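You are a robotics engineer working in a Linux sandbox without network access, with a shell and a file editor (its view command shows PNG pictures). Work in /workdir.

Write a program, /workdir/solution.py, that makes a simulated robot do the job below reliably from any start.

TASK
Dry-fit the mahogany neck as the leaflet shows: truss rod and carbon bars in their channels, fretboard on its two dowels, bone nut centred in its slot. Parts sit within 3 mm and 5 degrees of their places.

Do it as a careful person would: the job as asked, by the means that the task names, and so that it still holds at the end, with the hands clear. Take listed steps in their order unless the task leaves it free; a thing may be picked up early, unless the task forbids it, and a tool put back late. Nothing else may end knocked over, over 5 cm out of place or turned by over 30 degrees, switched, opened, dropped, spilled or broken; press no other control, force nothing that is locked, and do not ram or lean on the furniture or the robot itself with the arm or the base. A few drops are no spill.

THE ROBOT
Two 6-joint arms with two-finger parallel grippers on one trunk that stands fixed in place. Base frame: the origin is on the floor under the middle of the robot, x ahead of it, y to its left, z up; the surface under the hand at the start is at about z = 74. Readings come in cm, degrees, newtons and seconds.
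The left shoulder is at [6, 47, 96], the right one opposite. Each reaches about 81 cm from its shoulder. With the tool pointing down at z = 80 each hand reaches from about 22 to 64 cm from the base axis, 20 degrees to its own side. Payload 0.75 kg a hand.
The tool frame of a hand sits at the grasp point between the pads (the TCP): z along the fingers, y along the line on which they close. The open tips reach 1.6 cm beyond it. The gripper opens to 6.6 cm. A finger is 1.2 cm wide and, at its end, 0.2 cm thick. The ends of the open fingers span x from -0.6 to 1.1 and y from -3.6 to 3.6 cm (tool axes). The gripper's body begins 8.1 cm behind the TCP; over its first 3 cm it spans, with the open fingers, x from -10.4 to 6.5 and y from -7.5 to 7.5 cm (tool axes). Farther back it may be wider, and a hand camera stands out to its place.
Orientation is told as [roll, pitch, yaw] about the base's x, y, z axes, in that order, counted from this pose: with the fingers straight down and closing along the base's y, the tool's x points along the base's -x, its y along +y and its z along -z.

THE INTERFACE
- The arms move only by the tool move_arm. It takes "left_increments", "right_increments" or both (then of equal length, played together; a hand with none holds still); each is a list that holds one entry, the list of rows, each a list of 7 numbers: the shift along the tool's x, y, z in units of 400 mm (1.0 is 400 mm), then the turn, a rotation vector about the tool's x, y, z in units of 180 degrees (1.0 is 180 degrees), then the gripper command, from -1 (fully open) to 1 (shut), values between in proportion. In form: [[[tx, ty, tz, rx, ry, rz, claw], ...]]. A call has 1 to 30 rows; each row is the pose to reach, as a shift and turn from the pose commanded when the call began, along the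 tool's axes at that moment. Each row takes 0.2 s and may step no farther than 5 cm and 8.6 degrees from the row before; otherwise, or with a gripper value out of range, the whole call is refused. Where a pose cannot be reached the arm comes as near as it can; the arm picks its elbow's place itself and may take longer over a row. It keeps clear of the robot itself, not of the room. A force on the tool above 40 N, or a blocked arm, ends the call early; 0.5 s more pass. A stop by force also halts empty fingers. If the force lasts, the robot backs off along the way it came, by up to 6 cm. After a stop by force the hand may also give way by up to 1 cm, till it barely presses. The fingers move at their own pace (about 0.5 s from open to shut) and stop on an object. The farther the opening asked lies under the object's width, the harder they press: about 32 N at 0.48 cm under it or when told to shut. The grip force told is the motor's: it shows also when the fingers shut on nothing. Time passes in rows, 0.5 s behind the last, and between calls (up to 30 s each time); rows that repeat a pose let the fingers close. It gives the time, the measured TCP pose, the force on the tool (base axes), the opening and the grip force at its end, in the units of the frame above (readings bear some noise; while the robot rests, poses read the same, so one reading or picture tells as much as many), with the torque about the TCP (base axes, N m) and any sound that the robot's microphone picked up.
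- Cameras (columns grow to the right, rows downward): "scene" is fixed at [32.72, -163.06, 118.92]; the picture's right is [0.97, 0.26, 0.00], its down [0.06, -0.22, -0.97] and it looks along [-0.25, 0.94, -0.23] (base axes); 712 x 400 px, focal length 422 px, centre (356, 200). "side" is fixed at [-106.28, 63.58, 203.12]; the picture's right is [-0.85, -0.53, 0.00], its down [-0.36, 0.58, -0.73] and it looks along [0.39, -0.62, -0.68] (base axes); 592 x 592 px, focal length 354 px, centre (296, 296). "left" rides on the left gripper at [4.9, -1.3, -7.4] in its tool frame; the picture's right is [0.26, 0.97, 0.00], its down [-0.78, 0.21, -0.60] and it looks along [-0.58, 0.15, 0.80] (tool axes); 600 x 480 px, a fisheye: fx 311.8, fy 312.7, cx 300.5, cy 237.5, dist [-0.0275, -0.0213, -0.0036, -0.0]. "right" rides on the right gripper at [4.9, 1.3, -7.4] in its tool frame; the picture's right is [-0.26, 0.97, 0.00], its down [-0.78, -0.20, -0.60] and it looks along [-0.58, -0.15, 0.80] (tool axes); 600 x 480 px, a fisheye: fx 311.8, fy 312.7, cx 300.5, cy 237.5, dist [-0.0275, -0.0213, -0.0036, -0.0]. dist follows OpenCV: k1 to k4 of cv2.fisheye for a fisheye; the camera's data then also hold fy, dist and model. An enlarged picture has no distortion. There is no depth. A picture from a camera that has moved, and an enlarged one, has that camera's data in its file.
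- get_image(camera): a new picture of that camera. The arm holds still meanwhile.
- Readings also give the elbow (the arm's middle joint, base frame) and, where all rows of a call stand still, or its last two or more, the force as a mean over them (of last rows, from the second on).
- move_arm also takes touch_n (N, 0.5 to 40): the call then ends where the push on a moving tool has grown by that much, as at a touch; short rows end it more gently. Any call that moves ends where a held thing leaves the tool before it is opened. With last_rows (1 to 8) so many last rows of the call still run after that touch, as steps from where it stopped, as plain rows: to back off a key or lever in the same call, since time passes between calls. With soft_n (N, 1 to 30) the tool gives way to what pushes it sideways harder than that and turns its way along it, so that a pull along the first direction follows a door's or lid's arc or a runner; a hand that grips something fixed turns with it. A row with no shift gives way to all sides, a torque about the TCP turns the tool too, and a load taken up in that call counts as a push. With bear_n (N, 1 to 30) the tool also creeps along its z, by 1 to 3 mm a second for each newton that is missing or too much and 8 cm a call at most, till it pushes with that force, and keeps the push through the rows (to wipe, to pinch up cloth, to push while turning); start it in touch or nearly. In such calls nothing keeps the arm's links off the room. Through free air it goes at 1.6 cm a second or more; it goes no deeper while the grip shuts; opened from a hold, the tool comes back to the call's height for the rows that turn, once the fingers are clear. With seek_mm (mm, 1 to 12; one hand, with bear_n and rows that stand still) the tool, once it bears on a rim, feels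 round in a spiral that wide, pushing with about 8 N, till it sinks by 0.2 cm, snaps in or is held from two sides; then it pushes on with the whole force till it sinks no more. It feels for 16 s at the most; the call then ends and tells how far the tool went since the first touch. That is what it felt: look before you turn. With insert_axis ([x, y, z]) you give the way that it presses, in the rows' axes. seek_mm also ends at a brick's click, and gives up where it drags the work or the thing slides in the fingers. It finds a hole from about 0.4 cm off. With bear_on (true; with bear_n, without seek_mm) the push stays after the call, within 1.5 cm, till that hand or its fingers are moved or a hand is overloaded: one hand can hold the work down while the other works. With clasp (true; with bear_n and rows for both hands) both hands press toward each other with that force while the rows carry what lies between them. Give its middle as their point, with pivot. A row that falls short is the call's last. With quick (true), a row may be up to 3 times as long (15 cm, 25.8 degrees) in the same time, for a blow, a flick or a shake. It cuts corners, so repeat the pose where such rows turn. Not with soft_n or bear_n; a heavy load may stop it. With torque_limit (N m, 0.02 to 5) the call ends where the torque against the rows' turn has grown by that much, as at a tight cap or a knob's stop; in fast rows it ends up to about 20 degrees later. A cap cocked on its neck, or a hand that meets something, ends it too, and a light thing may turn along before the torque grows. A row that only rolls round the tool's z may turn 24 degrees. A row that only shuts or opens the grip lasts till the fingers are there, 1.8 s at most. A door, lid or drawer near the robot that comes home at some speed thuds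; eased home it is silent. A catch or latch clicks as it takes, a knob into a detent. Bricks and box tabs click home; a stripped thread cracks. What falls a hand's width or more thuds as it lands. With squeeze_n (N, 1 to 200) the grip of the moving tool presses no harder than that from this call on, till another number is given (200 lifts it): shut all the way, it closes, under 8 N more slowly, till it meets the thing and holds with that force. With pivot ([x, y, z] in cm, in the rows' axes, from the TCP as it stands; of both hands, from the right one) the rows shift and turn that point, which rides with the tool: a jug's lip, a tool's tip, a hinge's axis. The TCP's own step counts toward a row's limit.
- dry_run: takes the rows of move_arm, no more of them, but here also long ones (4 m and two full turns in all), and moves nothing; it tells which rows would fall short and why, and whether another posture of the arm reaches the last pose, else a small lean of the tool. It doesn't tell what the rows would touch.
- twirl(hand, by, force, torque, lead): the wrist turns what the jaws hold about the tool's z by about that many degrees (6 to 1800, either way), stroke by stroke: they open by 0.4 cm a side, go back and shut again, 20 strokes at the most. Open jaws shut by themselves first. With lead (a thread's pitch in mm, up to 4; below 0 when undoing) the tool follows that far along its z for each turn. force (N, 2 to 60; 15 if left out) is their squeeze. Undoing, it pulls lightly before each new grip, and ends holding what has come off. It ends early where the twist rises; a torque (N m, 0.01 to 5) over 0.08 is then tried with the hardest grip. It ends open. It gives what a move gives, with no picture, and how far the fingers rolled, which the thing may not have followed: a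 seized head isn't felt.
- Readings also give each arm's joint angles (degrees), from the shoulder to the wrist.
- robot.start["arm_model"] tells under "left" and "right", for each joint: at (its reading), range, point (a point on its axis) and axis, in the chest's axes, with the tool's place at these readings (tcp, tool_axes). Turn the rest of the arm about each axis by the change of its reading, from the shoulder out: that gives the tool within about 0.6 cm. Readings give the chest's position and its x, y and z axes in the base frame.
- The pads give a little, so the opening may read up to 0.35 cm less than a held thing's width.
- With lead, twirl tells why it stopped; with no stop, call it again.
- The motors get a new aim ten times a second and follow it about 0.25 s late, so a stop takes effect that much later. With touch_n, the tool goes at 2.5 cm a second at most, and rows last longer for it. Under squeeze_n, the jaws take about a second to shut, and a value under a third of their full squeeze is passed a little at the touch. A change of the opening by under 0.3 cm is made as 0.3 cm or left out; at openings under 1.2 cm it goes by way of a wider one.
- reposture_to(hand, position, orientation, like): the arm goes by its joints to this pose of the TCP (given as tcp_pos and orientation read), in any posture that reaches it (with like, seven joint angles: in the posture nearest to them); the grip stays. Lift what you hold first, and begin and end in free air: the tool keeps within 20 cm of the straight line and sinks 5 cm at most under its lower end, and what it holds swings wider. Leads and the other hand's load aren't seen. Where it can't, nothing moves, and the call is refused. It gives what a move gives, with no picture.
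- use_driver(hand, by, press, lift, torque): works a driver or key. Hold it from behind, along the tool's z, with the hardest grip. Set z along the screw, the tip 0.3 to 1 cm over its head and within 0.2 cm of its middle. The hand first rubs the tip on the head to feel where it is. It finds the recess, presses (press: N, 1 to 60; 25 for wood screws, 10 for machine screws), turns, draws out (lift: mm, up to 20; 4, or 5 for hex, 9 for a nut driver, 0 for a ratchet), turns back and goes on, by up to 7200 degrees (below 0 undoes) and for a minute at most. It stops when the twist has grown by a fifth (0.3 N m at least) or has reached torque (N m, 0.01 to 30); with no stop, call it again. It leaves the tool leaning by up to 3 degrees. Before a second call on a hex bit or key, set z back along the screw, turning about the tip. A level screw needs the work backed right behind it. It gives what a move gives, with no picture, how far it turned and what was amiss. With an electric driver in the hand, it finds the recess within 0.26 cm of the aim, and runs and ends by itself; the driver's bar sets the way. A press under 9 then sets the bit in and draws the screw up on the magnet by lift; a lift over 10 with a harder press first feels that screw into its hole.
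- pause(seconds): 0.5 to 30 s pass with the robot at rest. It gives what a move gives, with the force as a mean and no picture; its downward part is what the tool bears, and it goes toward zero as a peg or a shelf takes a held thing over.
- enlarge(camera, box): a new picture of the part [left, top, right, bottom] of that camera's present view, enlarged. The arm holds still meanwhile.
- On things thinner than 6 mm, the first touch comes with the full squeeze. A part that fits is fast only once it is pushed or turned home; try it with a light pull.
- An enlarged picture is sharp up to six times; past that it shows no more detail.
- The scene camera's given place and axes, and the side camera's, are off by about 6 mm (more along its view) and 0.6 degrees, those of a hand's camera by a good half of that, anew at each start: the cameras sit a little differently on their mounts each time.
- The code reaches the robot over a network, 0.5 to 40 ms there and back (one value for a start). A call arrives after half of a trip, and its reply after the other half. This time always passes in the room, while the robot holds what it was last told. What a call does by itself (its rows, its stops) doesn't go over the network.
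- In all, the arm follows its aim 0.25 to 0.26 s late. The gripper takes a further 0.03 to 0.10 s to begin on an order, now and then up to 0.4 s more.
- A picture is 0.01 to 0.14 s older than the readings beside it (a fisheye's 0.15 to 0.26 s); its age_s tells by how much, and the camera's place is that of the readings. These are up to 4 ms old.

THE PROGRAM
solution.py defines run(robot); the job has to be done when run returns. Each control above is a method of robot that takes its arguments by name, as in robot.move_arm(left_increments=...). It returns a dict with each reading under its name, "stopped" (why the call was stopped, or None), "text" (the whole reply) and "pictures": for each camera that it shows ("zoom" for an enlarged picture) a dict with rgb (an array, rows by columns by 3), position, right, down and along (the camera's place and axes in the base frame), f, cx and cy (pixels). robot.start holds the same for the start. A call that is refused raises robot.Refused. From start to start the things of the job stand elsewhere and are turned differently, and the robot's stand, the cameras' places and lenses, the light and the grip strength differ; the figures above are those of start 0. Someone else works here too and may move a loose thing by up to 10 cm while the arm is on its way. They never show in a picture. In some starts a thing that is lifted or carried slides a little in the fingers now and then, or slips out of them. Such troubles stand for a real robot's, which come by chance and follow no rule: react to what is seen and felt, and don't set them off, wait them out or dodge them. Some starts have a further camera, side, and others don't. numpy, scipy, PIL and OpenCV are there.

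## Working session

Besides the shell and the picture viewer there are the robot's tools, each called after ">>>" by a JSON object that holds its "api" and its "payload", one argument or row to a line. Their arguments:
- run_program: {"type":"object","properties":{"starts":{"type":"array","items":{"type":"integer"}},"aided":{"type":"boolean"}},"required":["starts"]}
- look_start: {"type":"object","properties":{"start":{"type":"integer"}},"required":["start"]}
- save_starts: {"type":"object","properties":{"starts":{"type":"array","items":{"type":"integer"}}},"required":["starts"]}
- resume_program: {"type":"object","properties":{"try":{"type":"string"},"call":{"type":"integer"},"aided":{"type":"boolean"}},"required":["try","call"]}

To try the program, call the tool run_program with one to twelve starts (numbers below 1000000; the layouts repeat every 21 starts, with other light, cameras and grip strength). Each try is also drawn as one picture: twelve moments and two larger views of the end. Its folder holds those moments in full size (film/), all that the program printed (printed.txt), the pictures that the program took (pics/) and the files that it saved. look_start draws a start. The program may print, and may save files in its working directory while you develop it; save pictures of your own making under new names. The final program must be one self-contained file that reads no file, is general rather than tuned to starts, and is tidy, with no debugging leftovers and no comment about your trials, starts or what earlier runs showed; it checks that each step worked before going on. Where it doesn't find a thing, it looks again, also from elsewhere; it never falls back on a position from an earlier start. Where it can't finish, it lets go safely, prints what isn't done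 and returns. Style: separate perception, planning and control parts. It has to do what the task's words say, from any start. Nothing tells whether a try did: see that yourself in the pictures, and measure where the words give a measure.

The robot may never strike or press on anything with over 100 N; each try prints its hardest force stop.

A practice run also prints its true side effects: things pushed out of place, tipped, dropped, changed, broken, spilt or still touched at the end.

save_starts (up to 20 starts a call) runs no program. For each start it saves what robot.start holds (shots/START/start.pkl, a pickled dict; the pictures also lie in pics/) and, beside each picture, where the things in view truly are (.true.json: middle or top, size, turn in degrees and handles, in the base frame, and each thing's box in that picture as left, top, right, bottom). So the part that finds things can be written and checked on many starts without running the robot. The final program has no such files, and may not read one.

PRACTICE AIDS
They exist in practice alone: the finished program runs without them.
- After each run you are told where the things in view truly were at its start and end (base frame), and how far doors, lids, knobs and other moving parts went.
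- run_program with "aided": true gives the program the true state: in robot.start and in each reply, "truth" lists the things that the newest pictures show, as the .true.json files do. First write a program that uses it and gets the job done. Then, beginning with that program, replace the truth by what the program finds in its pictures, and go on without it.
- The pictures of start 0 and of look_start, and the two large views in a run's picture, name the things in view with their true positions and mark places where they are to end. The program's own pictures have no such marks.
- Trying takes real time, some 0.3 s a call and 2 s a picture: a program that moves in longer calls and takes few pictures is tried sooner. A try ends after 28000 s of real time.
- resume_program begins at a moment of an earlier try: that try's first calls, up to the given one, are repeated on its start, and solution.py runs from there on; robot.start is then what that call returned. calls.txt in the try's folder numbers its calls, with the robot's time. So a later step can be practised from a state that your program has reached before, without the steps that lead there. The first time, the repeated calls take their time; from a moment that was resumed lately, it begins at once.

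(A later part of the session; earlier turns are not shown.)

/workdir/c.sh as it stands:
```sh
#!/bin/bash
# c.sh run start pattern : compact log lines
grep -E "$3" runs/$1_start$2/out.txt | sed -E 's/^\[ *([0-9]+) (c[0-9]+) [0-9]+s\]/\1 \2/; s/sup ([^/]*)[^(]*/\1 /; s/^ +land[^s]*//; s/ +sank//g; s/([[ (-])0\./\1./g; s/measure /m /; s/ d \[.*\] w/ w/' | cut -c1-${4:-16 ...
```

>>> {"api": "run_program", "payload": {
  "starts": [105,106,109,111,113,114,116,118,119,120,122,124],
  "aided": true
}}

```text
start 105: the program ran to its end; ended at 1184 s after 820 calls; force stops 0; side effects: none; picture: runs/039_start105/film.png
truly, at the start (base frame, cm): blue truss rod middle [42.0, -28.9, 75.8], turned -89.0 degrees; carbon bar middle [33.6, -29.0, 75.7], turned -89.0 degrees; carbon bar middle [37.8, -28.9, 75.7], turned -89.0 degrees; dotted fretboard middle [63.4, -23.4, 75.7], turned -89.0 degrees; black dowel middle [33.5, -0.2, 74.9], turned -146.0 degrees; black dowel middle [32.4, 2.4, 74.9], turned 121.0 degrees; bone top nut middle [46.0, 16.7, 74.6], turned 89.0 degrees; dowel block middle [39.5, 9.0, 75.0], turned -90.0 degrees; rod rest middle [37.8, -28.9, 74.8], turned -89.0 degrees; mahogany neck middle [53.0, -15.4, 76.0], turned -90.0 degrees; brown pickup box lid flap middle [49.5, 31.2, 74.1], turned to 0.0 degrees (shut 90.0, open 0.0); gold speed knob middle [37.7, -57.3, 76.5], turned 90.0 degrees; gold speed knob middle [43.5, -57.3, 76.5], turned 90.0 degrees; fretboard rest middle [63.4, -23.4, 74.7], turned -89.0 degrees; thumbwheel post middle [49.3, -57.5, 76.5], turned 90.0 degrees; cream switch tip middle [43.5, -62.5, 77.0], turned 90.0 degrees
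truly, at the end (base frame, cm): blue truss rod middle [53.0, -25.8, 76.6], turned -90.0 degrees; carbon bar middle [51.9, -23.9, 76.7], turned -90.0 degrees; carbon bar middle [54.1, -24.0, 76.7], turned -90.0 degrees; dotted fretboard middle [52.9, -24.0, 77.4], turned -90.0 degrees; black dowel middle [54.2, -2.3, 76.8], turned 46.0 degrees; bone top nut middle [53.1, -0.2, 77.4], turned -180.0 degrees; brown pickup box right lid wing middle [38.3, 40.7, 74.1], turned to 0.0 degrees (shut 90.0, open 0.0); rod rest middle [37.8, -28.9, 74.8], turned -89.0 degrees; brown pickup box right back ear middle [37.2, 51.4, 74.1], turned to 0.0 degrees (shut 90.0, open 0.0); gold speed knob middle [37.7, -57.3, 76.5], turned 90.0 degrees; gold speed knob middle [43.5, -57.3, 76.5], turned 90.0 degrees; gold speed knob middle [37.7, -62.5, 76.5], turned 90.0 degrees; brown pickup box lid middle [49.5, 41.0, 74.1], turned to 0.0 degrees (shut 90.0, open 0.0); brown pickup box right side middle [37.2, 62.2, 74.1], turned to 0.0 degrees (shut 90.0, open 0.0); brown pickup box lid flap middle [49.5, 31.2, 74.1], turned to 0.0 degrees (shut 90.0, open 0.0); cream switch tip middle [43.5, -62.5, 77.0], turned 90.0 degrees
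truly, parts that move: brown pickup box lid flap turns from 90 (shut) to 0 (open) degrees: 0 at the start, 0 to 0 on the way, 0 at the end; brown pickup box right lid wing turns from 90 (shut) to 0 (open) degrees: 0 at the start, 0 to 0 on the way, 0 at the end; brown pickup box right back ear turns from 90 (shut) to 0 (open) degrees: 0 at the start, 0 to 0 on the way, 0 at the end; brown pickup box lid turns from 90 (shut) to 0 (open) degrees: 0 at the start, 0 to 0 on the way, 0 at the end; brown pickup box right side turns from 90 (shut) to 0 (open) degrees: 0 at the start, 0 to 0 on the way, 0 at the end; brown pickup box back wall turns from 90 (shut) to 0 (open) degrees: -0 at the start, -0 to -0 on the way, -0 at the end; brown pickup box left lid wing turns from 90 (shut) to 0 (open) degrees: 0 at the start, 0 to 0 on the way, 0 at the end; brown pickup box left back ear turns from 90 (shut) to 0 (open) degrees: 0 at the start, 0 to 0 on the way, 0 at the end

start 106: the program ran to its end; ended at 1729 s after 1129 calls; force stops 0; side effects: none; picture: runs/039_start106/film.png
truly, at the start (base frame, cm): blue truss rod middle [44.2, -4.9, 75.8], turned -94.0 degrees; carbon bar middle [35.9, -4.2, 75.7], turned -94.0 degrees; carbon bar middle [40.1, -4.6, 75.7], turned -94.0 degrees; dotted fretboard middle [64.9, 6.5, 75.7], turned -92.0 degrees; black dowel middle [31.3, 26.9, 74.9], turned 118.0 degrees; black dowel middle [29.8, 5.8, 74.9], turned -135.0 degrees; bone top nut middle [60.1, 15.7, 74.6], turned -104.0 degrees; dowel block middle [39.5, 29.0, 75.0], turned -90.0 degrees; rod rest middle [40.1, -4.6, 74.8], turned -94.0 degrees; gold speed knob middle [37.7, -37.3, 76.5], turned 90.0 degrees; mahogany neck middle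 [53.0, 4.6, 76.0], turned -90.0 degrees; brown pickup box lid flap middle [49.5, 51.2, 74.1], turned to 0.0 degrees (shut 90.0, open 0.0); gold speed knob middle [43.5, -37.3, 76.5], turned 90.0 degrees; gold speed knob middle [37.7, -42.5, 76.5], turned 90.0 degrees; cream switch tip middle [43.5, -42.5, 77.0], turned 90.0 degrees; fretboard rest middle [64.9, 6.5, 74.7], turned -92.0 degrees
truly, at the end (base frame, cm): blue truss rod middle [53.4, -6.2, 77.6], turned -90.0 degrees; carbon bar middle [35.8, -4.2, 75.7], turned -94.0 degrees; carbon bar middle [40.0, -4.6, 75.7], turned -94.0 degrees; dotted fretboard middle [64.9, 6.5, 75.7], turned -92.0 degrees; black dowel middle [31.3, 26.9, 74.9], turned 118.0 degrees; black dowel middle [29.8, 5.8, 74.9], turned -135.0 degrees; bone top nut middle [60.1, 15.7, 74.6], turned -104.0 degrees; gold speed knob middle [37.7, -42.5, 76.5], turned 90.0 degrees; gold speed knob middle [37.7, -37.3, 76.5], turned 90.0 degrees; gold speed knob middle [37.7, -47.7, 76.5], turned 90.0 degrees; cream switch tip middle [43.5, -42.5, 77.0], turned 90.0 degrees; gold speed knob middle [43.5, -37.3, 76.5], turned 90.0 degrees; knurled switch nut middle [43.5, -47.7, 76.7], turned 90.0 degrees; dowel block middle [39.5, 29.0, 75.0], turned -90.0 degrees; thumbwheel post middle [49.3, -42.5, 76.5], turned 90.0 degrees; thumbwheel post middle [49.3, -37.5, 76.5], turned 90.0 degrees
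truly, parts that move: brown pickup box lid flap turns from 90 (shut) to 0 (open) degrees: 0 at the start, 0 to 0 on the way, 0 at the end; brown pickup box right lid wing turns from 90 (shut) to 0 (open) degrees: 0 at the start, 0 to 0 on the way, 0 at the end; brown pickup box lid turns from 90 (shut) to 0 (open) degrees: 0 at the start, 0 to 0 on the way, 0 at the end; brown pickup box right back ear turns from 90 (shut) to 0 (open) degrees: 0 at the start, 0 to 0 on the way, 0 at the end; brown pickup box left lid wing turns from 90 (shut) to 0 (open) degrees: 0 at the start, 0 to 0 on the way, 0 at the end; brown pickup box back wall turns from 90 (shut) to 0 (open) degrees: -0 at the start, -0 to -0 on the way, -0 at the end; brown pickup box left back ear turns from 90 (shut) to 0 (open) degrees: 0 at the start, 0 to 0 on the way, 0 at the end

start 109: the program ran to its end; ended at 2242 s after 1449 calls; force stops 0; side effects: none; picture: runs/039_start109/film.png
truly, at the start (base frame, cm): blue truss rod middle [47.5, -21.4, 75.8], turned -93.0 degrees; carbon bar middle [39.1, -21.0, 75.7], turned -93.0 degrees; carbon bar middle [43.3, -21.2, 75.7], turned -93.0 degrees; dotted fretboard middle [73.1, -19.6, 75.7], turned -85.0 degrees; black dowel middle [35.5, 1.7, 74.9], turned -36.0 degrees; black dowel middle [44.1, 4.2, 74.9], turned 38.0 degrees; bone top nut middle [36.3, 17.8, 74.6], turned 97.0 degrees; dowel block middle [44.5, 14.0, 75.0], turned -90.0 degrees; rod rest middle [43.3, -21.2, 74.8], turned -93.0 degrees; mahogany neck middle [58.0, -10.4, 76.0], turned -90.0 degrees; brown pickup box lid flap middle [54.5, 36.2, 74.1], turned to 0.0 degrees (shut 90.0, open 0.0); gold speed knob middle [42.7, -52.3, 76.5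], turned 90.0 degrees
truly, at the end (base frame, cm): blue truss rod middle [58.0, -20.8, 76.6], turned -90.0 degrees; carbon bar middle [56.9, -18.9, 76.7], turned -90.0 degrees; carbon bar middle [59.2, -18.9, 76.7], turned -90.0 degrees; dotted fretboard middle [58.1, -19.0, 77.4], turned -90.0 degrees; black dowel middle [59.3, 2.8, 76.8], turned -11.0 degrees; bone top nut middle [57.9, 4.8, 77.4], turned 1.0 degrees; brown pickup box right lid wing middle [43.2, 45.7, 74.1], turned to 0.0 degrees (shut 90.0, open 0.0); gold speed knob middle [42.7, -52.3, 76.5], turned 90.0 degrees; gold speed knob middle [42.7, -57.5, 76.5], turned 90.0 degrees; brown pickup box right back ear middle [42.2, 56.4, 74.1], turned to 0.0 degrees (shut 90.0, open 0.0); gold speed knob middle [48.5, -52.3, 76.5], turned 90.0 degrees; rod rest middle [43.5, -21.2, 74.8], turned -93.0 degrees; cream switch tip middle [48.5, -57.5, 77.0], turned 90.0 degrees; gold speed knob middle [42.7, -62.7, 76.5], turned 90.0 degrees; brown pickup box lid flap middle [54.5, 36.2, 74.1], turned to 0.0 degrees (shut 90.0, open 0.0); brown pickup box lid middle [54.5, 46.1, 74.1], turned to 0.0 degrees (shut 90.0, open 0.0)
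truly, parts that move: brown pickup box lid flap turns from 90 (shut) to 0 (open) degrees: 0 at the start, 0 to 0 on the way, 0 at the end; brown pickup box right lid wing turns from 90 (shut) to 0 (open) degrees: 0 at the start, 0 to 0 on the way, 0 at the end; brown pickup box right back ear turns from 90 (shut) to 0 (open) degrees: 0 at the start, 0 to 0 on the way, 0 at the end; brown pickup box lid turns from 90 (shut) to 0 (open) degrees: 0 at the start, 0 to 0 on the way, 0 at the end; brown pickup box right side turns from 90 (shut) to 0 (open) degrees: 0 at the start, 0 to 0 on the way, 0 at the end; brown pickup box back wall turns from 90 (shut) to 0 (open) degrees: -0 at the start, -0 to -0 on the way, -0 at the end; brown pickup box left lid wing turns from 90 (shut) to 0 (open) degrees: 0 at the start, 0 to 0 on the way, 0 at the end; brown pickup box left back ear turns from 90 (shut) to 0 (open) degrees: 0 at the start, 0 to 0 on the way, 0 at the end

start 111: the program ran to its end; ended at 1690 s after 1150 calls; force stops 0; side effects: none; picture: runs/039_start111/film.png
truly, at the start (base frame, cm): blue truss rod middle [41.5, -3.2, 75.8], turned -91.0 degrees; carbon bar middle [33.1, -3.1, 75.7], turned -91.0 degrees; carbon bar middle [37.3, -3.2, 75.7], turned -91.0 degrees; dotted fretboard middle [64.1, -1.9, 75.7], turned -91.0 degrees; black dowel middle [32.9, 19.4, 74.9], turned -76.0 degrees; bone top nut middle [62.0, 11.3, 76.6], turned -54.0 degrees; dowel block middle [39.5, 29.0, 75.0], turned -90.0 degrees; mahogany neck middle [53.0, 4.6, 76.0], turned -90.0 degrees; rod rest middle [37.3, -3.2, 74.8], turned -91.0 degrees; fretboard rest middle [64.1, -1.9, 74.7], turned -91.0 degrees; brown pickup box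 lid flap middle [49.5, 51.2, 74.1], turned to 0.0 degrees (shut 90.0, open 0.0); gold speed knob middle [37.7, -37.3, 76.5], turned 90.0 degrees
truly, at the end (base frame, cm): blue truss rod middle [53.0, -5.9, 76.6], turned -90.0 degrees; carbon bar middle [54.2, -3.9, 76.7], turned -90.0 degrees; carbon bar middle [51.9, -3.9, 76.7], turned -90.0 degrees; dotted fretboard middle [53.0, -3.9, 77.4], turned -90.0 degrees; black dowel middle [54.2, 17.7, 76.8], turned -176.0 degrees; bone top nut middle [53.0, 19.8, 77.4], turned -180.0 degrees; gold speed knob middle [37.7, -37.3, 76.5], turned 90.0 degrees; gold speed knob middle [37.7, -42.5, 76.5], turned 90.0 degrees; gold speed knob middle [37.7, -47.7, 76.5], turned 90.0 degrees; cream switch tip middle [43.5, -42.5, 77.0], turned 90.0 degrees; gold speed knob middle [43.5, -37.3, 76.5], turned 90.0 degrees; dowel block middle [39.5, 29.0, 75.0], turned -90.0 degrees; knurled switch nut middle [43.5, -47.7, 76.7], turned 90.0 degrees; thumbwheel post middle [49.3, -37.5, 76.5], turned 90.0 degrees; thumbwheel post middle [49.3, -42.5, 76.5], turned 90.0 degrees; cream switch ring middle [49.3, -47.7, 76.6], turned -90.0 degrees
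truly, parts that move: brown pickup box lid flap turns from 90 (shut) to 0 (open) degrees: 0 at the start, 0 to 0 on the way, 0 at the end; brown pickup box right lid wing turns from 90 (shut) to 0 (open) degrees: 0 at the start, 0 to 0 on the way, 0 at the end; brown pickup box lid turns from 90 (shut) to 0 (open) degrees: 0 at the start, 0 to 0 on the way, 0 at the end; brown pickup box right back ear turns from 90 (shut) to 0 (open) degrees: 0 at the start, 0 to 0 on the way, 0 at the end; brown pickup box left lid wing turns from 90 (shut) to 0 (open) degrees: 0 at the start, 0 to 0 on the way, 0 at the end; brown pickup box back wall turns from 90 (shut) to 0 (open) degrees: -0 at the start, -0 to -0 on the way, -0 at the end

start 113: the program ran to its end; ended at 1204 s after 810 calls; force stops 0; side effects: none; picture: runs/039_start113/film.png
truly, at the start (base frame, cm): blue truss rod middle [41.3, -20.0, 75.8], turned -89.0 degrees; carbon bar middle [32.9, -20.1, 75.7], turned -89.0 degrees; carbon bar middle [37.1, -20.0, 75.7], turned -89.0 degrees; dotted fretboard middle [66.0, -16.6, 75.7], turned -92.0 degrees; black dowel middle [44.8, 1.2, 74.9], turned -15.0 degrees; bone top nut middle [31.6, 16.6, 74.6], turned -66.0 degrees; dowel block middle [37.0, 11.2, 75.0], turned -101.0 degrees; rod rest middle [37.1, -20.0, 74.8], turned -89.0 degrees; mahogany neck middle [53.0, -15.4, 76.0], turned -90.0 degrees; brown pickup box lid flap middle [49.5, 31.2, 74.1], turned to 0.0 degrees (shut 90.0, open 0.0); fretboard rest middle [66.0, -16.6, 74.7], turned -92.0 degrees
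truly, at the end (base frame, cm): blue truss rod middle [53.0, -25.8, 76.6], turned -90.0 degrees; carbon bar middle [51.8, -23.9, 76.7], turned -90.0 degrees; carbon bar middle [54.1, -23.9, 76.7], turned -90.0 degrees; dotted fretboard middle [53.0, -23.9, 77.4], turned -90.0 degrees; black dowel middle [54.2, -2.2, 76.8], turned 61.0 degrees; bone top nut middle [53.0, -0.1, 77.4], turned 180.0 degrees; brown pickup box right lid wing middle [38.3, 40.7, 74.1], turned to 0.0 degrees (shut 90.0, open 0.0); brown pickup box right back ear middle [37.2, 51.4, 74.1], turned to 0.0 degrees (shut 90.0, open 0.0); gold speed knob middle [37.7, -57.3, 76.5], turned 90.0 degrees; rod rest middle [37.1, -20.0, 74.8], turned -89.0 degrees; gold speed knob middle [43.5, -57.3, 76.5], turned 90.0 degrees; gold speed knob middle [37.7, -62.5, 76.5], turned 90.0 degrees; brown pickup box lid middle [49.5, 41.0, 74.1], turned to 0.0 degrees (shut 90.0, open 0.0); brown pickup box right side middle [37.2, 62.2, 74.1], turned to 0.0 degrees (shut 90.0, open 0.0); brown pickup box lid flap middle [49.5, 31.2, 74.1], turned to 0.0 degrees (shut 90.0, open 0.0); brown pickup box back wall middle [49.5, 51.3, 74.1], turned to -0.0 degrees (shut 90.0, open 0.0)
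truly, parts that move: brown pickup box lid flap turns from 90 (shut) to 0 (open) degrees: 0 at the start, 0 to 0 on the way, 0 at the end; brown pickup box right lid wing turns from 90 (shut) to 0 (open) degrees: 0 at the start, 0 to 0 on the way, 0 at the end; brown pickup box right back ear turns from 90 (shut) to 0 (open) degrees: 0 at the start, 0 to 0 on the way, 0 at the end; brown pickup box lid turns from 90 (shut) to 0 (open) degrees: 0 at the start, 0 to 0 on the way, 0 at the end; brown pickup box right side turns from 90 (shut) to 0 (open) degrees: 0 at the start, 0 to 0 on the way, 0 at the end; brown pickup box back wall turns from 90 (shut) to 0 (open) degrees: -0 at the start, -0 to -0 on the way, -0 at the end; brown pickup box left lid wing turns from 90 (shut) to 0 (open) degrees: 0 at the start, 0 to 0 on the way, 0 at the end; brown pickup box left back ear turns from 90 (shut) to 0 (open) degrees: 0 at the start, 0 to 0 on the way, 0 at the end

start 114: the program ran to its end; ended at 1535 s after 985 calls; force stops 0; side effects: none; picture: runs/039_start114/film.png
truly, at the start (base frame, cm): blue truss rod middle [42.5, -25.0, 75.8], turned -85.0 degrees; carbon bar middle [34.1, -25.7, 75.7], turned -85.0 degrees; carbon bar middle [38.3, -25.3, 75.7], turned -85.0 degrees; dotted fretboard middle [65.4, -15.7, 75.7], turned -91.0 degrees; black dowel middle [32.5, 14.5, 74.9], turned 121.0 degrees; black dowel middle [33.5, 10.6, 74.9], turned 47.0 degrees; bone top nut middle [37.1, -5.4, 74.6], turned -81.0 degrees; dowel block middle [39.5, 9.0, 75.0], turned -90.0 degrees; rod rest middle [38.3, -25.3, 74.8], turned -85.0 degrees; mahogany neck middle [53.0, -15.4, 76.0], turned -90.0 degrees; brown pickup box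 lid flap middle [49.5, 31.2, 74.1], turned to 0.0 degrees (shut 90.0, open 0.0); brown pickup box right lid wing middle [38.2, 40.7, 74.1], turned to 0.0 degrees (shut 90.0, open 0.0); fretboard rest middle [65.4, -15.7, 74.7], turned -91.0 degrees; brown pickup box lid middle [49.5, 41.1, 74.1], turned to 0.0 degrees (shut 90.0, open 0.0)
truly, at the end (base frame, cm): blue truss rod middle [53.0, -25.8, 76.6], turned -90.0 degrees; carbon bar middle [51.9, -23.9, 76.7], turned -90.0 degrees; carbon bar middle [54.2, -23.9, 76.7], turned -90.0 degrees; dotted fretboard middle [52.9, -23.9, 77.4], turned -90.0 degrees; black dowel middle [54.2, -2.2, 76.8], turned 88.0 degrees; bone top nut middle [52.9, -0.1, 77.4], turned 0.0 degrees; brown pickup box right lid wing middle [38.2, 40.7, 74.1], turned to 0.0 degrees (shut 90.0, open 0.0); brown pickup box right back ear middle [37.2, 51.4, 74.1], turned to 0.0 degrees (shut 90.0, open 0.0); rod rest middle [38.4, -25.3, 74.8], turned -85.0 degrees; gold speed knob middle [37.7, -57.3, 76.5], turned 90.0 degrees; gold speed knob middle [43.5, -57.3, 76.5], turned 90.0 degrees; brown pickup box lid middle [49.5, 41.1, 74.1], turned to 0.0 degrees (shut 90.0, open 0.0); gold speed knob middle [37.7, -62.5, 76.5], turned 90.0 degrees; brown pickup box right side middle [37.2, 62.2, 74.1], turned to 0.0 degrees (shut 90.0, open 0.0); brown pickup box lid flap middle [49.5, 31.2, 74.1], turned to 0.0 degrees (shut 90.0, open 0.0); brown pickup box back wall middle [49.5, 51.4, 74.1], turned to -0.0 degrees (shut 90.0, open 0.0)
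truly, parts that move: brown pickup box lid flap turns from 90 (shut) to 0 (open) degrees: 0 at the start, 0 to 0 on the way, 0 at the end; brown pickup box right lid wing turns from 90 (shut) to 0 (open) degrees: 0 at the start, 0 to 0 on the way, 0 at the end; brown pickup box lid turns from 90 (shut) to 0 (open) degrees: 0 at the start, 0 to 0 on the way, 0 at the end; brown pickup box right back ear turns from 90 (shut) to 0 (open) degrees: 0 at the start, 0 to 0 on the way, 0 at the end; brown pickup box right side turns from 90 (shut) to 0 (open) degrees: 0 at the start, 0 to 0 on the way, 0 at the end; brown pickup box back wall turns from 90 (shut) to 0 (open) degrees: -0 at the start, -0 to -0 on the way, -0 at the end; brown pickup box left lid wing turns from 90 (shut) to 0 (open) degrees: 0 at the start, 0 to 0 on the way, 0 at the end; brown pickup box left back ear turns from 90 (shut) to 0 (open) degrees: 0 at the start, 0 to 0 on the way, 0 at the end

start 116: the program ran to its end; ended at 1652 s after 1055 calls; force stops 0; side effects: none; picture: runs/039_start116/film.png
truly, at the start (base frame, cm): blue truss rod middle [40.7, -27.0, 75.8], turned -90.0 degrees; carbon bar middle [32.3, -26.9, 75.7], turned -90.0 degrees; carbon bar middle [36.5, -27.0, 75.7], turned -90.0 degrees; dotted fretboard middle [59.9, -32.1, 75.7], turned -90.0 degrees; black dowel middle [36.2, 14.3, 74.9], turned -35.0 degrees; black dowel middle [38.3, 0.4, 74.9], turned -84.0 degrees; bone top nut middle [26.9, -9.8, 74.6], turned -92.0 degrees; dowel block middle [33.1, 0.1, 75.0], turned -72.0 degrees; rod rest middle [36.5, -27.0, 74.8], turned -90.0 degrees; mahogany neck middle [48.0, -20.4, 76.0], turned -90.0 degrees; fretboard rest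 middle [59.9, -32.1, 74.7], turned -90.0 degrees; gold speed knob middle [38.5, -62.3, 76.5], turned 90.0 degrees; thumbwheel post middle [44.3, -62.5, 76.5], turned 90.0 degrees; gold speed knob middle [32.7, -62.3, 76.5], turned 90.0 degrees; tailpiece stud middle [49.5, -62.5, 76.3], turned 90.0 degrees; cream switch tip middle [38.5, -67.5, 77.0], turned 90.0 degrees
truly, at the end (base frame, cm): blue truss rod middle [48.0, -30.9, 76.6], turned -90.0 degrees; carbon bar middle [46.9, -29.0, 76.7], turned -90.0 degrees; carbon bar middle [49.1, -29.1, 76.7], turned -90.0 degrees; dotted fretboard middle [48.0, -29.2, 77.4], turned -90.0 degrees; black dowel middle [49.2, -7.4, 76.8], turned -105.0 degrees; bone top nut middle [47.9, -5.2, 77.4], turned 0.0 degrees; brown pickup box right back ear middle [32.2, 46.4, 74.1], turned to 0.0 degrees (shut 90.0, open 0.0); brown pickup box right lid wing middle [33.3, 35.7, 74.1], turned to 0.0 degrees (shut 90.0, open 0.0); rod rest middle [36.5, -26.9, 74.8], turned -90.0 degrees; brown pickup box right side middle [32.2, 57.2, 74.1], turned to 0.0 degrees (shut 90.0, open 0.0); brown pickup box lid middle [44.5, 36.0, 74.1], turned to 0.0 degrees (shut 90.0, open 0.0); brown pickup box back wall middle [44.5, 46.3, 74.1], turned to -0.0 degrees (shut 90.0, open 0.0); gold speed knob middle [32.7, -62.3, 76.5], turned 90.0 degrees; brown pickup box lid flap middle [44.5, 26.2, 74.1], turned to 0.0 degrees (shut 90.0, open 0.0); gold speed knob middle [38.5, -62.3, 76.5], turned 90.0 degrees; brown pickup box middle [44.5, 57.2, 74.1], turned -180.0 degrees
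truly, parts that move: brown pickup box right back ear turns from 90 (shut) to 0 (open) degrees: 0 at the start, 0 to 0 on the way, 0 at the end; brown pickup box right lid wing turns from 90 (shut) to 0 (open) degrees: 0 at the start, 0 to 0 on the way, 0 at the end; brown pickup box right side turns from 90 (shut) to 0 (open) degrees: 0 at the start, 0 to 0 on the way, 0 at the end; brown pickup box lid turns from 90 (shut) to 0 (open) degrees: 0 at the start, 0 to 0 on the way, 0 at the end; brown pickup box back wall turns from 90 (shut) to 0 (open) degrees: -0 at the start, -0 to -0 on the way, -0 at the end; brown pickup box lid flap turns from 90 (shut) to 0 (open) degrees: 0 at the start, 0 to 0 on the way, 0 at the end; brown pickup box left lid wing turns from 90 (shut) to 0 (open) degrees: 0 at the start, 0 to 0 on the way, 0 at the end; brown pickup box left back ear turns from 90 (shut) to 0 (open) degrees: 0 at the start, 0 to 0 on the way, 0 at the end

start 118: the program ran to its end; ended at 1542 s after 1015 calls; force stops 0; side effects: none; picture: runs/039_start118/film.png
truly, at the start (base frame, cm): blue truss rod middle [33.5, -13.0, 75.8], turned -90.0 degrees; carbon bar middle [25.1, -13.0, 75.7], turned -90.0 degrees; carbon bar middle [29.3, -13.0, 75.7], turned -90.0 degrees; dotted fretboard middle [54.7, -10.6, 75.7], turned -90.0 degrees; black dowel middle [34.4, 10.6, 74.9], turned -83.0 degrees; black dowel middle [36.1, -6.3, 74.9], turned 132.0 degrees; bone top nut middle [50.1, -4.8, 74.6], turned 116.0 degrees; dowel block middle [29.5, 19.0, 75.0], turned -90.0 degrees; rod rest middle [29.3, -13.0, 74.8], turned -90.0 degrees; mahogany neck middle [43.0, -5.4, 76.0], turned -90.0 degrees; fretboard rest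 middle [54.7, -10.6, 74.7], turned -90.0 degrees; gold speed knob middle [33.5, -47.3, 76.5], turned 90.0 degrees; gold speed knob middle [27.7, -47.3, 76.5], turned 90.0 degrees; brown pickup box lid flap middle [39.5, 41.2, 74.1], turned to 0.0 degrees (shut 90.0, open 0.0); thumbwheel post middle [39.3, -47.5, 76.5], turned 90.0 degrees; tailpiece stud middle [44.5, -47.5, 76.3], turned 90.0 degrees
truly, at the end (base frame, cm): blue truss rod middle [43.0, -15.8, 76.6], turned -90.0 degrees; carbon bar middle [41.8, -13.9, 76.7], turned -90.0 degrees; carbon bar middle [44.2, -13.9, 76.7], turned -90.0 degrees; dotted fretboard middle [43.0, -14.0, 77.4], turned -90.0 degrees; black dowel middle [44.3, 7.7, 76.8], turned 27.0 degrees; bone top nut middle [42.9, 9.8, 77.4], turned -179.0 degrees; gold speed knob middle [27.7, -47.3, 76.5], turned 90.0 degrees; gold speed knob middle [33.5, -47.3, 76.5], turned 90.0 degrees; gold speed knob middle [27.7, -52.5, 76.5], turned 90.0 degrees; cream switch tip middle [33.5, -52.5, 77.0], turned 90.0 degrees; brown pickup box right lid wing middle [28.3, 50.7, 74.1], turned to 0.0 degrees (shut 90.0, open 0.0); thumbwheel post middle [39.3, -47.5, 76.5], turned 90.0 degrees; brown pickup box lid flap middle [39.5, 41.2, 74.1], turned to 0.0 degrees (shut 90.0, open 0.0); gold speed knob middle [27.7, -57.7, 76.5], turned 90.0 degrees; knurled switch nut middle [33.5, -57.7, 76.7], turned 90.0 degrees; tailpiece stud middle [44.5, -47.5, 76.3], turned 90.0 degrees
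truly, parts that move: brown pickup box lid flap turns from 90 (shut) to 0 (open) degrees: 0 at the start, 0 to 0 on the way, 0 at the end; brown pickup box right lid wing turns from 90 (shut) to 0 (open) degrees: 0 at the start, 0 to 0 on the way, 0 at the end; brown pickup box lid turns from 90 (shut) to 0 (open) degrees: 0 at the start, 0 to 0 on the way, 0 at the end; brown pickup box right back ear turns from 90 (shut) to 0 (open) degrees: 0 at the start, 0 to 0 on the way, 0 at the end; brown pickup box back wall turns from 90 (shut) to 0 (open) degrees: -0 at the start, -0 to -0 on the way, -0 at the end; brown pickup box left lid wing turns from 90 (shut) to 0 (open) degrees: 0 at the start, 0 to 0 on the way, 0 at the end

start 119: the program ran to its end; ended at 2215 s after 1417 calls; force stops 0; side effects: none; picture: runs/039_start119/film.png
truly, at the start (base frame, cm): blue truss rod middle [36.1, -23.2, 75.8], turned -89.0 degrees; carbon bar middle [27.7, -23.3, 75.7], turned -89.0 degrees; carbon bar middle [31.9, -23.2, 75.7], turned -89.0 degrees; dotted fretboard middle [61.4, -25.8, 75.7], turned -82.0 degrees; black dowel middle [34.7, 17.2, 74.9], turned 126.0 degrees; black dowel middle [29.2, 2.5, 74.9], turned -136.0 degrees; bone top nut middle [26.6, -13.0, 75.5], turned 79.0 degrees; dowel block middle [34.5, 9.0, 75.0], turned -90.0 degrees; rod rest middle [31.9, -23.2, 74.8], turned -89.0 degrees; mahogany neck middle [48.0, -15.4, 76.0], turned -90.0 degrees; gold speed knob middle [32.7, -57.3, 76.5], turned 90.0 degrees; gold speed knob middle [38.5, -57.3, 76.5], turned 90.0 degrees; thumbwheel post middle [44.3, -57.5, 76.5], turned 90.0 degrees; brown pickup box lid flap middle [44.5, 31.2, 74.1], turned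 to 0.0 degrees (shut 90.0, open 0.0); tailpiece stud middle [49.5, -57.5, 76.3], turned 90.0 degrees; cream switch tip middle [38.5, -62.5, 77.0], turned 90.0 degrees
truly, at the end (base frame, cm): blue truss rod middle [48.0, -25.8, 76.6], turned -90.0 degrees; carbon bar middle [49.1, -23.9, 76.7], turned -90.0 degrees; carbon bar middle [46.8, -23.9, 76.7], turned -90.0 degrees; dotted fretboard middle [48.0, -24.0, 77.4], turned -90.0 degrees; black dowel middle [49.2, -2.3, 76.8], turned -155.0 degrees; bone top nut middle [48.1, -0.2, 77.4], turned 0.0 degrees; brown pickup box right lid wing middle [33.3, 40.7, 74.1], turned to 0.0 degrees (shut 90.0, open 0.0); brown pickup box right back ear middle [32.2, 51.4, 74.1], turned to 0.0 degrees (shut 90.0, open 0.0); gold speed knob middle [32.7, -57.3, 76.5], turned 90.0 degrees; rod rest middle [31.0, -23.4, 74.8], turned -87.0 degrees; gold speed knob middle [38.5, -57.3, 76.5], turned 90.0 degrees; brown pickup box lid middle [44.5, 41.0, 74.1], turned to 0.0 degrees (shut 90.0, open 0.0); brown pickup box lid flap middle [44.5, 31.2, 74.1], turned to 0.0 degrees (shut 90.0, open 0.0); gold speed knob middle [32.7, -62.5, 76.5], turned 90.0 degrees; brown pickup box back wall middle [44.5, 51.3, 74.1], turned to -0.0 degrees (shut 90.0, open 0.0); cream switch tip middle [38.5, -62.5, 77.0], turned 90.0 degrees
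truly, parts that move: brown pickup box lid flap turns from 90 (shut) to 0 (open) degrees: 0 at the start, 0 to 0 on the way, 0 at the end; brown pickup box right lid wing turns from 90 (shut) to 0 (open) degrees: 0 at the start, 0 to 0 on the way, 0 at the end; brown pickup box right back ear turns from 90 (shut) to 0 (open) degrees: 0 at the start, 0 to 0 on the way, 0 at the end; brown pickup box lid turns from 90 (shut) to 0 (open) degrees: 0 at the start, 0 to 0 on the way, 0 at the end; brown pickup box back wall turns from 90 (shut) to 0 (open) degrees: -0 at the start, -0 to -0 on the way, -0 at the end; brown pickup box right side turns from 90 (shut) to 0 (open) degrees: 0 at the start, 0 to 0 on the way, 0 at the end; brown pickup box left lid wing turns from 90 (shut) to 0 (open) degrees: 0 at the start, 0 to 0 on the way, 0 at the end; brown pickup box left back ear turns from 90 (shut) to 0 (open) degrees: 0 at the start, 0 to 0 on the way, 0 at the end

start 120: the program ran to its end; ended at 1580 s after 1090 calls; force stops 0; side effects: none; picture: runs/039_start120/film.png
truly, at the start (base frame, cm): blue truss rod middle [43.0, -26.5, 75.8], turned -89.0 degrees; carbon bar middle [34.6, -26.6, 75.7], turned -89.0 degrees; carbon bar middle [38.8, -26.5, 75.7], turned -89.0 degrees; dotted fretboard middle [66.4, -31.8, 75.7], turned -83.0 degrees; black dowel middle [44.0, 10.1, 74.9], turned -106.0 degrees; black dowel middle [30.4, -4.0, 74.9], turned 123.0 degrees; bone top nut middle [36.1, -23.5, 74.6], turned -63.0 degrees; dowel block middle [39.5, 4.0, 75.0], turned -90.0 degrees; rod rest middle [38.8, -26.5, 74.8], turned -89.0 degrees; mahogany neck middle [53.0, -20.4, 76.0], turned -90.0 degrees; brown pickup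 box lid flap middle [49.5, 26.2, 74.1], turned to 0.0 degrees (shut 90.0, open 0.0); gold speed knob middle [37.7, -62.3, 76.5], turned 90.0 degrees; gold speed knob middle [43.5, -62.3, 76.5], turned 90.0 degrees; brown pickup box right lid wing middle [38.3, 35.7, 74.1], turned to 0.0 degrees (shut 90.0, open 0.0); gold speed knob middle [37.7, -67.5, 76.5], turned 90.0 degrees
truly, at the end (base frame, cm): blue truss rod middle [53.0, -30.8, 76.6], turned -90.0 degrees; carbon bar middle [51.8, -28.9, 76.7], turned -90.0 degrees; carbon bar middle [54.1, -28.9, 76.7], turned -90.0 degrees; dotted fretboard middle [53.0, -29.0, 77.4], turned -90.0 degrees; black dowel middle [54.2, -7.3, 76.8], turned -109.0 degrees; bone top nut middle [53.1, -5.1, 77.4], turned -179.0 degrees; brown pickup box right lid wing middle [38.3, 35.7, 74.1], turned to 0.0 degrees (shut 90.0, open 0.0); brown pickup box right back ear middle [37.2, 46.4, 74.1], turned to 0.0 degrees (shut 90.0, open 0.0); rod rest middle [38.6, -26.5, 74.8], turned -89.0 degrees; brown pickup box right side middle [37.2, 57.2, 74.1], turned to 0.0 degrees (shut 90.0, open 0.0); gold speed knob middle [37.7, -62.3, 76.5], turned 90.0 degrees; brown pickup box lid middle [49.5, 36.0, 74.1], turned to 0.0 degrees (shut 90.0, open 0.0); brown pickup box back wall middle [49.5, 46.3, 74.1], turned to -0.0 degrees (shut 90.0, open 0.0); gold speed knob middle [43.5, -62.3, 76.5], turned 90.0 degrees; brown pickup box lid flap middle [49.5, 26.2, 74.1], turned to 0.0 degrees (shut 90.0, open 0.0); gold speed knob middle [37.7, -67.5, 76.5], turned 90.0 degrees
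truly, parts that move: brown pickup box lid flap turns from 90 (shut) to 0 (open) degrees: 0 at the start, 0 to 0 on the way, 0 at the end; brown pickup box right lid wing turns from 90 (shut) to 0 (open) degrees: 0 at the start, 0 to 0 on the way, 0 at the end; brown pickup box right back ear turns from 90 (shut) to 0 (open) degrees: 0 at the start, 0 to 0 on the way, 0 at the end; brown pickup box right side turns from 90 (shut) to 0 (open) degrees: 0 at the start, 0 to 0 on the way, 0 at the end; brown pickup box lid turns from 90 (shut) to 0 (open) degrees: 0 at the start, 0 to 0 on the way, 0 at the end; brown pickup box back wall turns from 90 (shut) to 0 (open) degrees: -0 at the start, -0 to -0 on the way, -0 at the end; brown pickup box right front ear turns from 90 (shut) to 0 (open) degrees: -0 at the start, -0 to -0 on the way, -0 at the end; brown pickup box left lid wing turns from 90 (shut) to 0 (open) degrees: 0 at the start, 0 to 0 on the way, 0 at the end

start 122: the program ran to its end; ended at 1720 s after 1196 calls; force stops 0; side effects: none; picture: runs/039_start122/film.png
truly, at the start (base frame, cm): blue truss rod middle [47.9, -23.6, 75.8], turned -92.0 degrees; carbon bar middle [39.5, -23.3, 75.7], turned -92.0 degrees; carbon bar middle [43.7, -23.5, 75.7], turned -92.0 degrees; dotted fretboard middle [68.7, -18.7, 75.7], turned -87.0 degrees; black dowel middle [48.8, 19.0, 74.9], turned 64.0 degrees; bone top nut middle [38.1, -0.6, 74.6], turned -157.0 degrees; dowel block middle [44.5, 9.0, 75.0], turned -90.0 degrees; rod rest middle [43.7, -23.5, 74.8], turned -92.0 degrees; mahogany neck middle [58.0, -15.4, 76.0], turned -90.0 degrees; gold speed knob middle [42.7, -57.3, 76.5], turned 90.0 degrees; gold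 speed knob middle [48.5, -57.3, 76.5], turned 90.0 degrees; brown pickup box lid flap middle [54.5, 31.2, 74.1], turned to 0.0 degrees (shut 90.0, open 0.0); thumbwheel post middle [54.3, -57.5, 76.5], turned 90.0 degrees
truly, at the end (base frame, cm): blue truss rod middle [58.0, -25.8, 76.6], turned -90.0 degrees; carbon bar middle [56.9, -24.0, 76.7], turned -90.0 degrees; carbon bar middle [59.2, -24.0, 76.7], turned -90.0 degrees; dotted fretboard middle [58.0, -24.0, 77.4], turned -90.0 degrees; black dowel middle [59.2, -2.3, 76.8], turned 1.0 degrees; bone top nut middle [57.9, -0.2, 77.4], turned -180.0 degrees; brown pickup box right lid wing middle [43.3, 40.7, 74.1], turned to 0.0 degrees (shut 90.0, open 0.0); brown pickup box right back ear middle [42.2, 51.4, 74.1], turned to 0.0 degrees (shut 90.0, open 0.0); gold speed knob middle [42.7, -57.3, 76.5], turned 90.0 degrees; rod rest middle [43.5, -23.4, 74.8], turned -92.0 degrees; gold speed knob middle [42.7, -62.5, 76.5], turned 90.0 degrees; gold speed knob middle [48.5, -57.3, 76.5], turned 90.0 degrees; brown pickup box right side middle [42.2, 62.2, 74.1], turned to 0.0 degrees (shut 90.0, open 0.0); brown pickup box lid middle [54.5, 41.0, 74.1], turned to 0.0 degrees (shut 90.0, open 0.0); cream switch tip middle [48.5, -62.5, 77.0], turned 90.0 degrees; brown pickup box lid flap middle [54.5, 31.2, 74.1], turned to 0.0 degrees (shut 90.0, open 0.0)
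truly, parts that move: brown pickup box lid flap turns from 90 (shut) to 0 (open) degrees: 0 at the start, 0 to 0 on the way, 0 at the end; brown pickup box right lid wing turns from 90 (shut) to 0 (open) degrees: 0 at the start, 0 to 0 on the way, 0 at the end; brown pickup box right back ear turns from 90 (shut) to 0 (open) degrees: 0 at the start, 0 to 0 on the way, 0 at the end; brown pickup box right side turns from 90 (shut) to 0 (open) degrees: 0 at the start, 0 to 0 on the way, 0 at the end; brown pickup box lid turns from 90 (shut) to 0 (open) degrees: 0 at the start, 0 to 0 on the way, 0 at the end; brown pickup box back wall turns from 90 (shut) to 0 (open) degrees: -0 at the start, -0 to -0 on the way, -0 at the end; brown pickup box left lid wing turns from 90 (shut) to 0 (open) degrees: 0 at the start, 0 to 0 on the way, 0 at the end; brown pickup box right front ear turns from 90 (shut) to 0 (open) degrees: -0 at the start, -0 to -0 on the way, -0 at the end

start 124: the program ran to its end; ended at 1359 s after 884 calls; force stops 0; side effects: none; picture: runs/039_start124/film.png
truly, at the start (base frame, cm): blue truss rod middle [43.8, -25.7, 75.8], turned -85.0 degrees; carbon bar middle [35.4, -26.4, 75.7], turned -85.0 degrees; carbon bar middle [39.6, -26.1, 75.7], turned -85.0 degrees; dotted fretboard middle [64.9, -17.2, 75.7], turned -94.0 degrees; black dowel middle [45.1, -15.4, 74.9], turned -140.0 degrees; black dowel middle [31.0, -9.4, 74.9], turned 7.0 degrees; bone top nut middle [35.2, 8.5, 74.6], turned 16.0 degrees; dowel block middle [41.9, 8.5, 75.0], turned -104.0 degrees; rod rest middle [39.6, -26.1, 74.8], turned -85.0 degrees; gold speed knob middle [43.5, -52.3, 76.5], turned 90.0 degrees; gold speed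 knob middle [37.7, -52.3, 76.5], turned 90.0 degrees; thumbwheel post middle [49.3, -52.5, 76.5], turned 90.0 degrees; tailpiece stud middle [54.5, -52.5, 76.3], turned 90.0 degrees; cream switch tip middle [43.5, -57.5, 77.0], turned 90.0 degrees; gold speed knob middle [37.7, -57.5, 76.5], turned 90.0 degrees; thumbwheel post middle [49.3, -57.5, 76.5], turned 90.0 degrees
truly, at the end (base frame, cm): blue truss rod middle [53.0, -20.8, 76.6], turned -90.0 degrees; carbon bar middle [51.9, -18.9, 76.7], turned -90.0 degrees; carbon bar middle [54.1, -18.9, 76.7], turned -90.0 degrees; dotted fretboard middle [53.0, -18.9, 77.4], turned -90.0 degrees; black dowel middle [54.2, 2.7, 76.8], turned 158.0 degrees; bone top nut middle [53.1, 4.8, 77.4], turned 0.0 degrees; brown pickup box right lid wing middle [38.3, 45.7, 74.1], turned to 0.0 degrees (shut 90.0, open 0.0); gold speed knob middle [37.7, -52.3, 76.5], turned 90.0 degrees; rod rest middle [39.6, -26.1, 74.8], turned -85.0 degrees; gold speed knob middle [37.7, -57.5, 76.5], turned 90.0 degrees; gold speed knob middle [43.5, -52.3, 76.5], turned 90.0 degrees; brown pickup box right back ear middle [37.2, 56.4, 74.1], turned to 0.0 degrees (shut 90.0, open 0.0); cream switch tip middle [43.5, -57.5, 77.0], turned 90.0 degrees; brown pickup box lid flap middle [49.5, 36.2, 74.1], turned to 0.0 degrees (shut 90.0, open 0.0); gold speed knob middle [37.7, -62.7, 76.5], turned 90.0 degrees; brown pickup box lid middle [49.5, 46.0, 74.1], turned to 0.0 degrees (shut 90.0, open 0.0)
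truly, parts that move: brown pickup box right lid wing turns from 90 (shut) to 0 (open) degrees: 0 at the start, 0 to 0 on the way, 0 at the end; brown pickup box right back ear turns from 90 (shut) to 0 (open) degrees: 0 at the start, 0 to 0 on the way, 0 at the end; brown pickup box lid flap turns from 90 (shut) to 0 (open) degrees: 0 at the start, 0 to 0 on the way, 0 at the end; brown pickup box lid turns from 90 (shut) to 0 (open) degrees: 0 at the start, 0 to 0 on the way, 0 at the end; brown pickup box back wall turns from 90 (shut) to 0 (open) degrees: -0 at the start, -0 to -0 on the way, -0 at the end; brown pickup box right side turns from 90 (shut) to 0 (open) degrees: 0 at the start, 0 to 0 on the way, 0 at the end; brown pickup box left lid wing turns from 90 (shut) to 0 (open) degrees: 0 at the start, 0 to 0 on the way, 0 at the end; brown pickup box left back ear turns from 90 (shut) to 0 (open) degrees: 0 at the start, 0 to 0 on the way, 0 at the end
```

```bash
cd /workdir; cp -r src src_bak_039; for s in 105 106 109 111 113 114 116 118 119 120 122 124; do echo "== $s: $(grep -E 'Setb|seated\.|Not fit|Error' runs/039_start$s/out.txt | sed 's/Setback: //' | cut -c1-70 | tr '\n' ' ')"; done; ./c.sh 039 106 'plan|measure|Setb|HALT|gripped|OFFSETS|found truss' 150 | head -60
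```

```text
== 105: All parts are seated. 
== 106: the right arm stopped: stopped in row 5 (right hand): the held thing l the right arm stopped: stopped in row 8 (right hand): the held thing l the right arm stopped: right hand out of reach, approached as far as t the right arm stopped: right hand out of reach, approached as far as t the right arm stopped: right hand out of reach, approached as far as t the right arm stopped: right hand out of reach, approached as far as t Not fitted: truss rod, carbon bar, dowel, fretboard, nut. 
== 109: the right arm stopped: stopped in row 5 (right hand): the held thing l the right arm stopped: stopped in row 5 (right hand): the held thing l the fretboard is out of reach. All parts are seated. 
== 111: All parts are seated. 
== 113: All parts are seated. 
== 114: the fretboard is not where it should be. All parts are seated. 
== 116: All parts are seated. 
== 118: All parts are seated. 
== 119: the right hand has lost its part. All parts are seated. 
== 120: All parts are seated. 
== 122: the right arm stopped: stopped in row 8 (right hand): the held thing l All parts are seated. 
== 124: All parts are seated. 
26 c109 found truss rod (-8.77 -9.49 1.89) y-4.4 p0.1 r0.0
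54 c155 plan truss rod right cost .8 tip [0 .47 .15] z [0 .34 -.94] y [1 0 0] q [43 46 76 19 42 126] [36 60 47 18 60 120] to (.00 -10.38 2.65) y-.0
58 c170 m truss rod .98 (-8.78 -9.43 1.94) y-4.4 p-.1 r0.2 w 3.39 T[-8.8 -9.5 1.8] y-4 t0
59 c178 gripped .53 25N
60 c180 HALT right row 5 (right hand): the held thing left the tool; the commanded pose is now the meas [.0, .6, -.1] [] tip [-.63 -10.43 6.69]
Setback: the right arm stopped: stopped in row 5 (right hand): the held thing left the tool; the commanded pose is now the measured one.
80 c279 found truss rod (-7.14 -9.07 1.38) y-3.2 p2.5 r-.1
100 c308 plan truss rod right cost .9 tip [0 .47 .15] z [0 .34 -.94] y [1 0 0] q [42 49 73 23 42 121] [36 60 47 18 60 120] to (.00 -10.38 2.65) y-.0
104 c323 m truss rod .95 (-7.14 -9.02 1.41) y-3.3 p2.4 r0.4 w 2.20 T[-7.1 -9.1 1.4] y-3 t2
105 c332 gripped .53 26N
109 c345 m truss rod .95 (.13 -10.80 5.33) y-.6 p-3.3 r1.3 w .53 T[.1 -10.8 5.2] y0 t3
113 c365 m truss rod .95 (.18 -10.60 4.37) y0.5 p-.2 r-1.6 w .53 T[.1 -10.6 4.3] y1 t2
117 c380 m truss rod .93 (-.05 -10.47 4.90) y-.7 p-3.5 r-.2 w .53 T[-.1 -10.5 4.8] y0 t4
122 c410 m truss rod .92 (.06 -10.67 3.99) y0.2 p-1.1 r0.2 w .53 T[0 -10.7 3.8] y0 t3
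123 c410 OFFSETS [-.01 -.31 .94] [.11 -.3 1.69]
127 c430 m truss rod .94 (-.07 -10.68 4.62) y0.2 p-.7 r-.9 w .53 T[-.1 -10.7 4.5] y0 t3
131 c448 m truss rod .92 (-.13 -10.62 4.84) y-.3 p-1.5 r-.6 w .53 T[-.2 -10.6 4.7] y0 t3
136 c467 m truss rod .92 (.29 -10.50 3.68) y0.7 p-.3 r0.2 w .53 T[.2 -10.5 3.5] y1 t1
137 c467 OFFSETS [.02 -.12 .91] [.52 -.12 1.13]
141 c486 m truss rod .93 (-.15 -10.77 4.26) y-.4 p-.7 r-1.8 w .53 T[-.2 -10.7 4.2] y0 t4
146 c518 m truss rod .90 (.19 -10.42 3.68) y0.3 p-.4 r-2.0 w .53 T[.1 -10.4 3.5] y1 t4
147 c518 OFFSETS [.09 -.04 .87] [.3 -.04 1.16]
151 c538 m truss rod .96 (-.10 -10.81 4.55) y-.7 p-1.5 r-.7 w .53 T[-.2 -10.8 4.4] y0 t4
152 c541 HALT right row 8 (right hand): the held thing left the tool; the commanded pose is now the meas [-2.4, -2.2, -.3] [] tip [.17 -10.16 5.19]
Setback: the right arm stopped: stopped in row 8 (right hand): the held thing left the tool; the commanded pose is now the measured one.
172 c639 found truss rod (.43 -7.54 3.62) y-179.9 p-.1 r0.0
200 c688 plan truss rod right cost 3.8 tip [.07 -.34 .04] z [-.14 -.17 -.98] y [.99 0 -.14] q [43 67 29 2 69 -47] [49 68 32 0 92 144] to (-10.56 -9.29
204 c706 m truss rod .98 (.45 -7.37 3.58) y-179.9 p-.0 r0.2 w 1.57 T[.4 -10.7 3.6] y0 t0
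205 c707 HALT right  [-9.0, -8.2, 8.0] ['right hand out of reach, approached as far as the arm can'] tip [.5 -5.91 10.95]
Setback: the right arm stopped: right hand out of reach, approached as far as the arm can.
225 c803 found truss rod (.44 -7.51 3.62) y-179.9 p-.1 r0.0
253 c850 plan truss rod right cost 3.8 tip [.07 -.34 .04] z [-.14 -.17 -.98] y [.99 0 -.14] q [43 67 29 2 69 -47] [49 67 32 0 91 144] to (-10.56 -9.36
254 c852 HALT right  [-8.1, -8.5, 5.9] ['right hand out of reach, approached as far as the arm can'] tip [1.05 -6.79 11.05]
Setback: the right arm stopped: right hand out of reach, approached as far as the arm can.
274 c950 found truss rod (.43 -7.53 3.68) y-179.9 p-.3 r0.2
302 c996 plan truss rod right cost 3.7 tip [.07 -.34 .04] z [-.14 -.17 -.98] y [.99 0 -.14] q [43 67 31 2 68 -47] [49 68 31 0 92 144] to (-10.58 -9.27
303 c998 HALT right  [-10.6, -9.9, 4.0] ['right hand out of reach, approached as far as the arm can'] tip [.95 -6.93 10.38]
Setback: the right arm stopped: right hand out of reach, approached as far as the arm can.
323 c1093 found truss rod (.42 -7.53 3.66) y-179.9 p-.1 r-.2
343 c1123 plan truss rod right cost 3.9 tip [.07 -.34 .04] z [-.14 -.17 -.98] y [.99 0 -.14] q [43 67 29 2 69 -47] [49 68 31 0 92 144] to (-10.60 -9.2
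344 c1125 HALT right  [-1.1, -1.0, 4.0] ['right hand out of reach, approached as far as the arm can'] tip [1.31 -6.62 9.75]
Setback: the right arm stopped: right hand out of reach, approached as far as the arm can.
```

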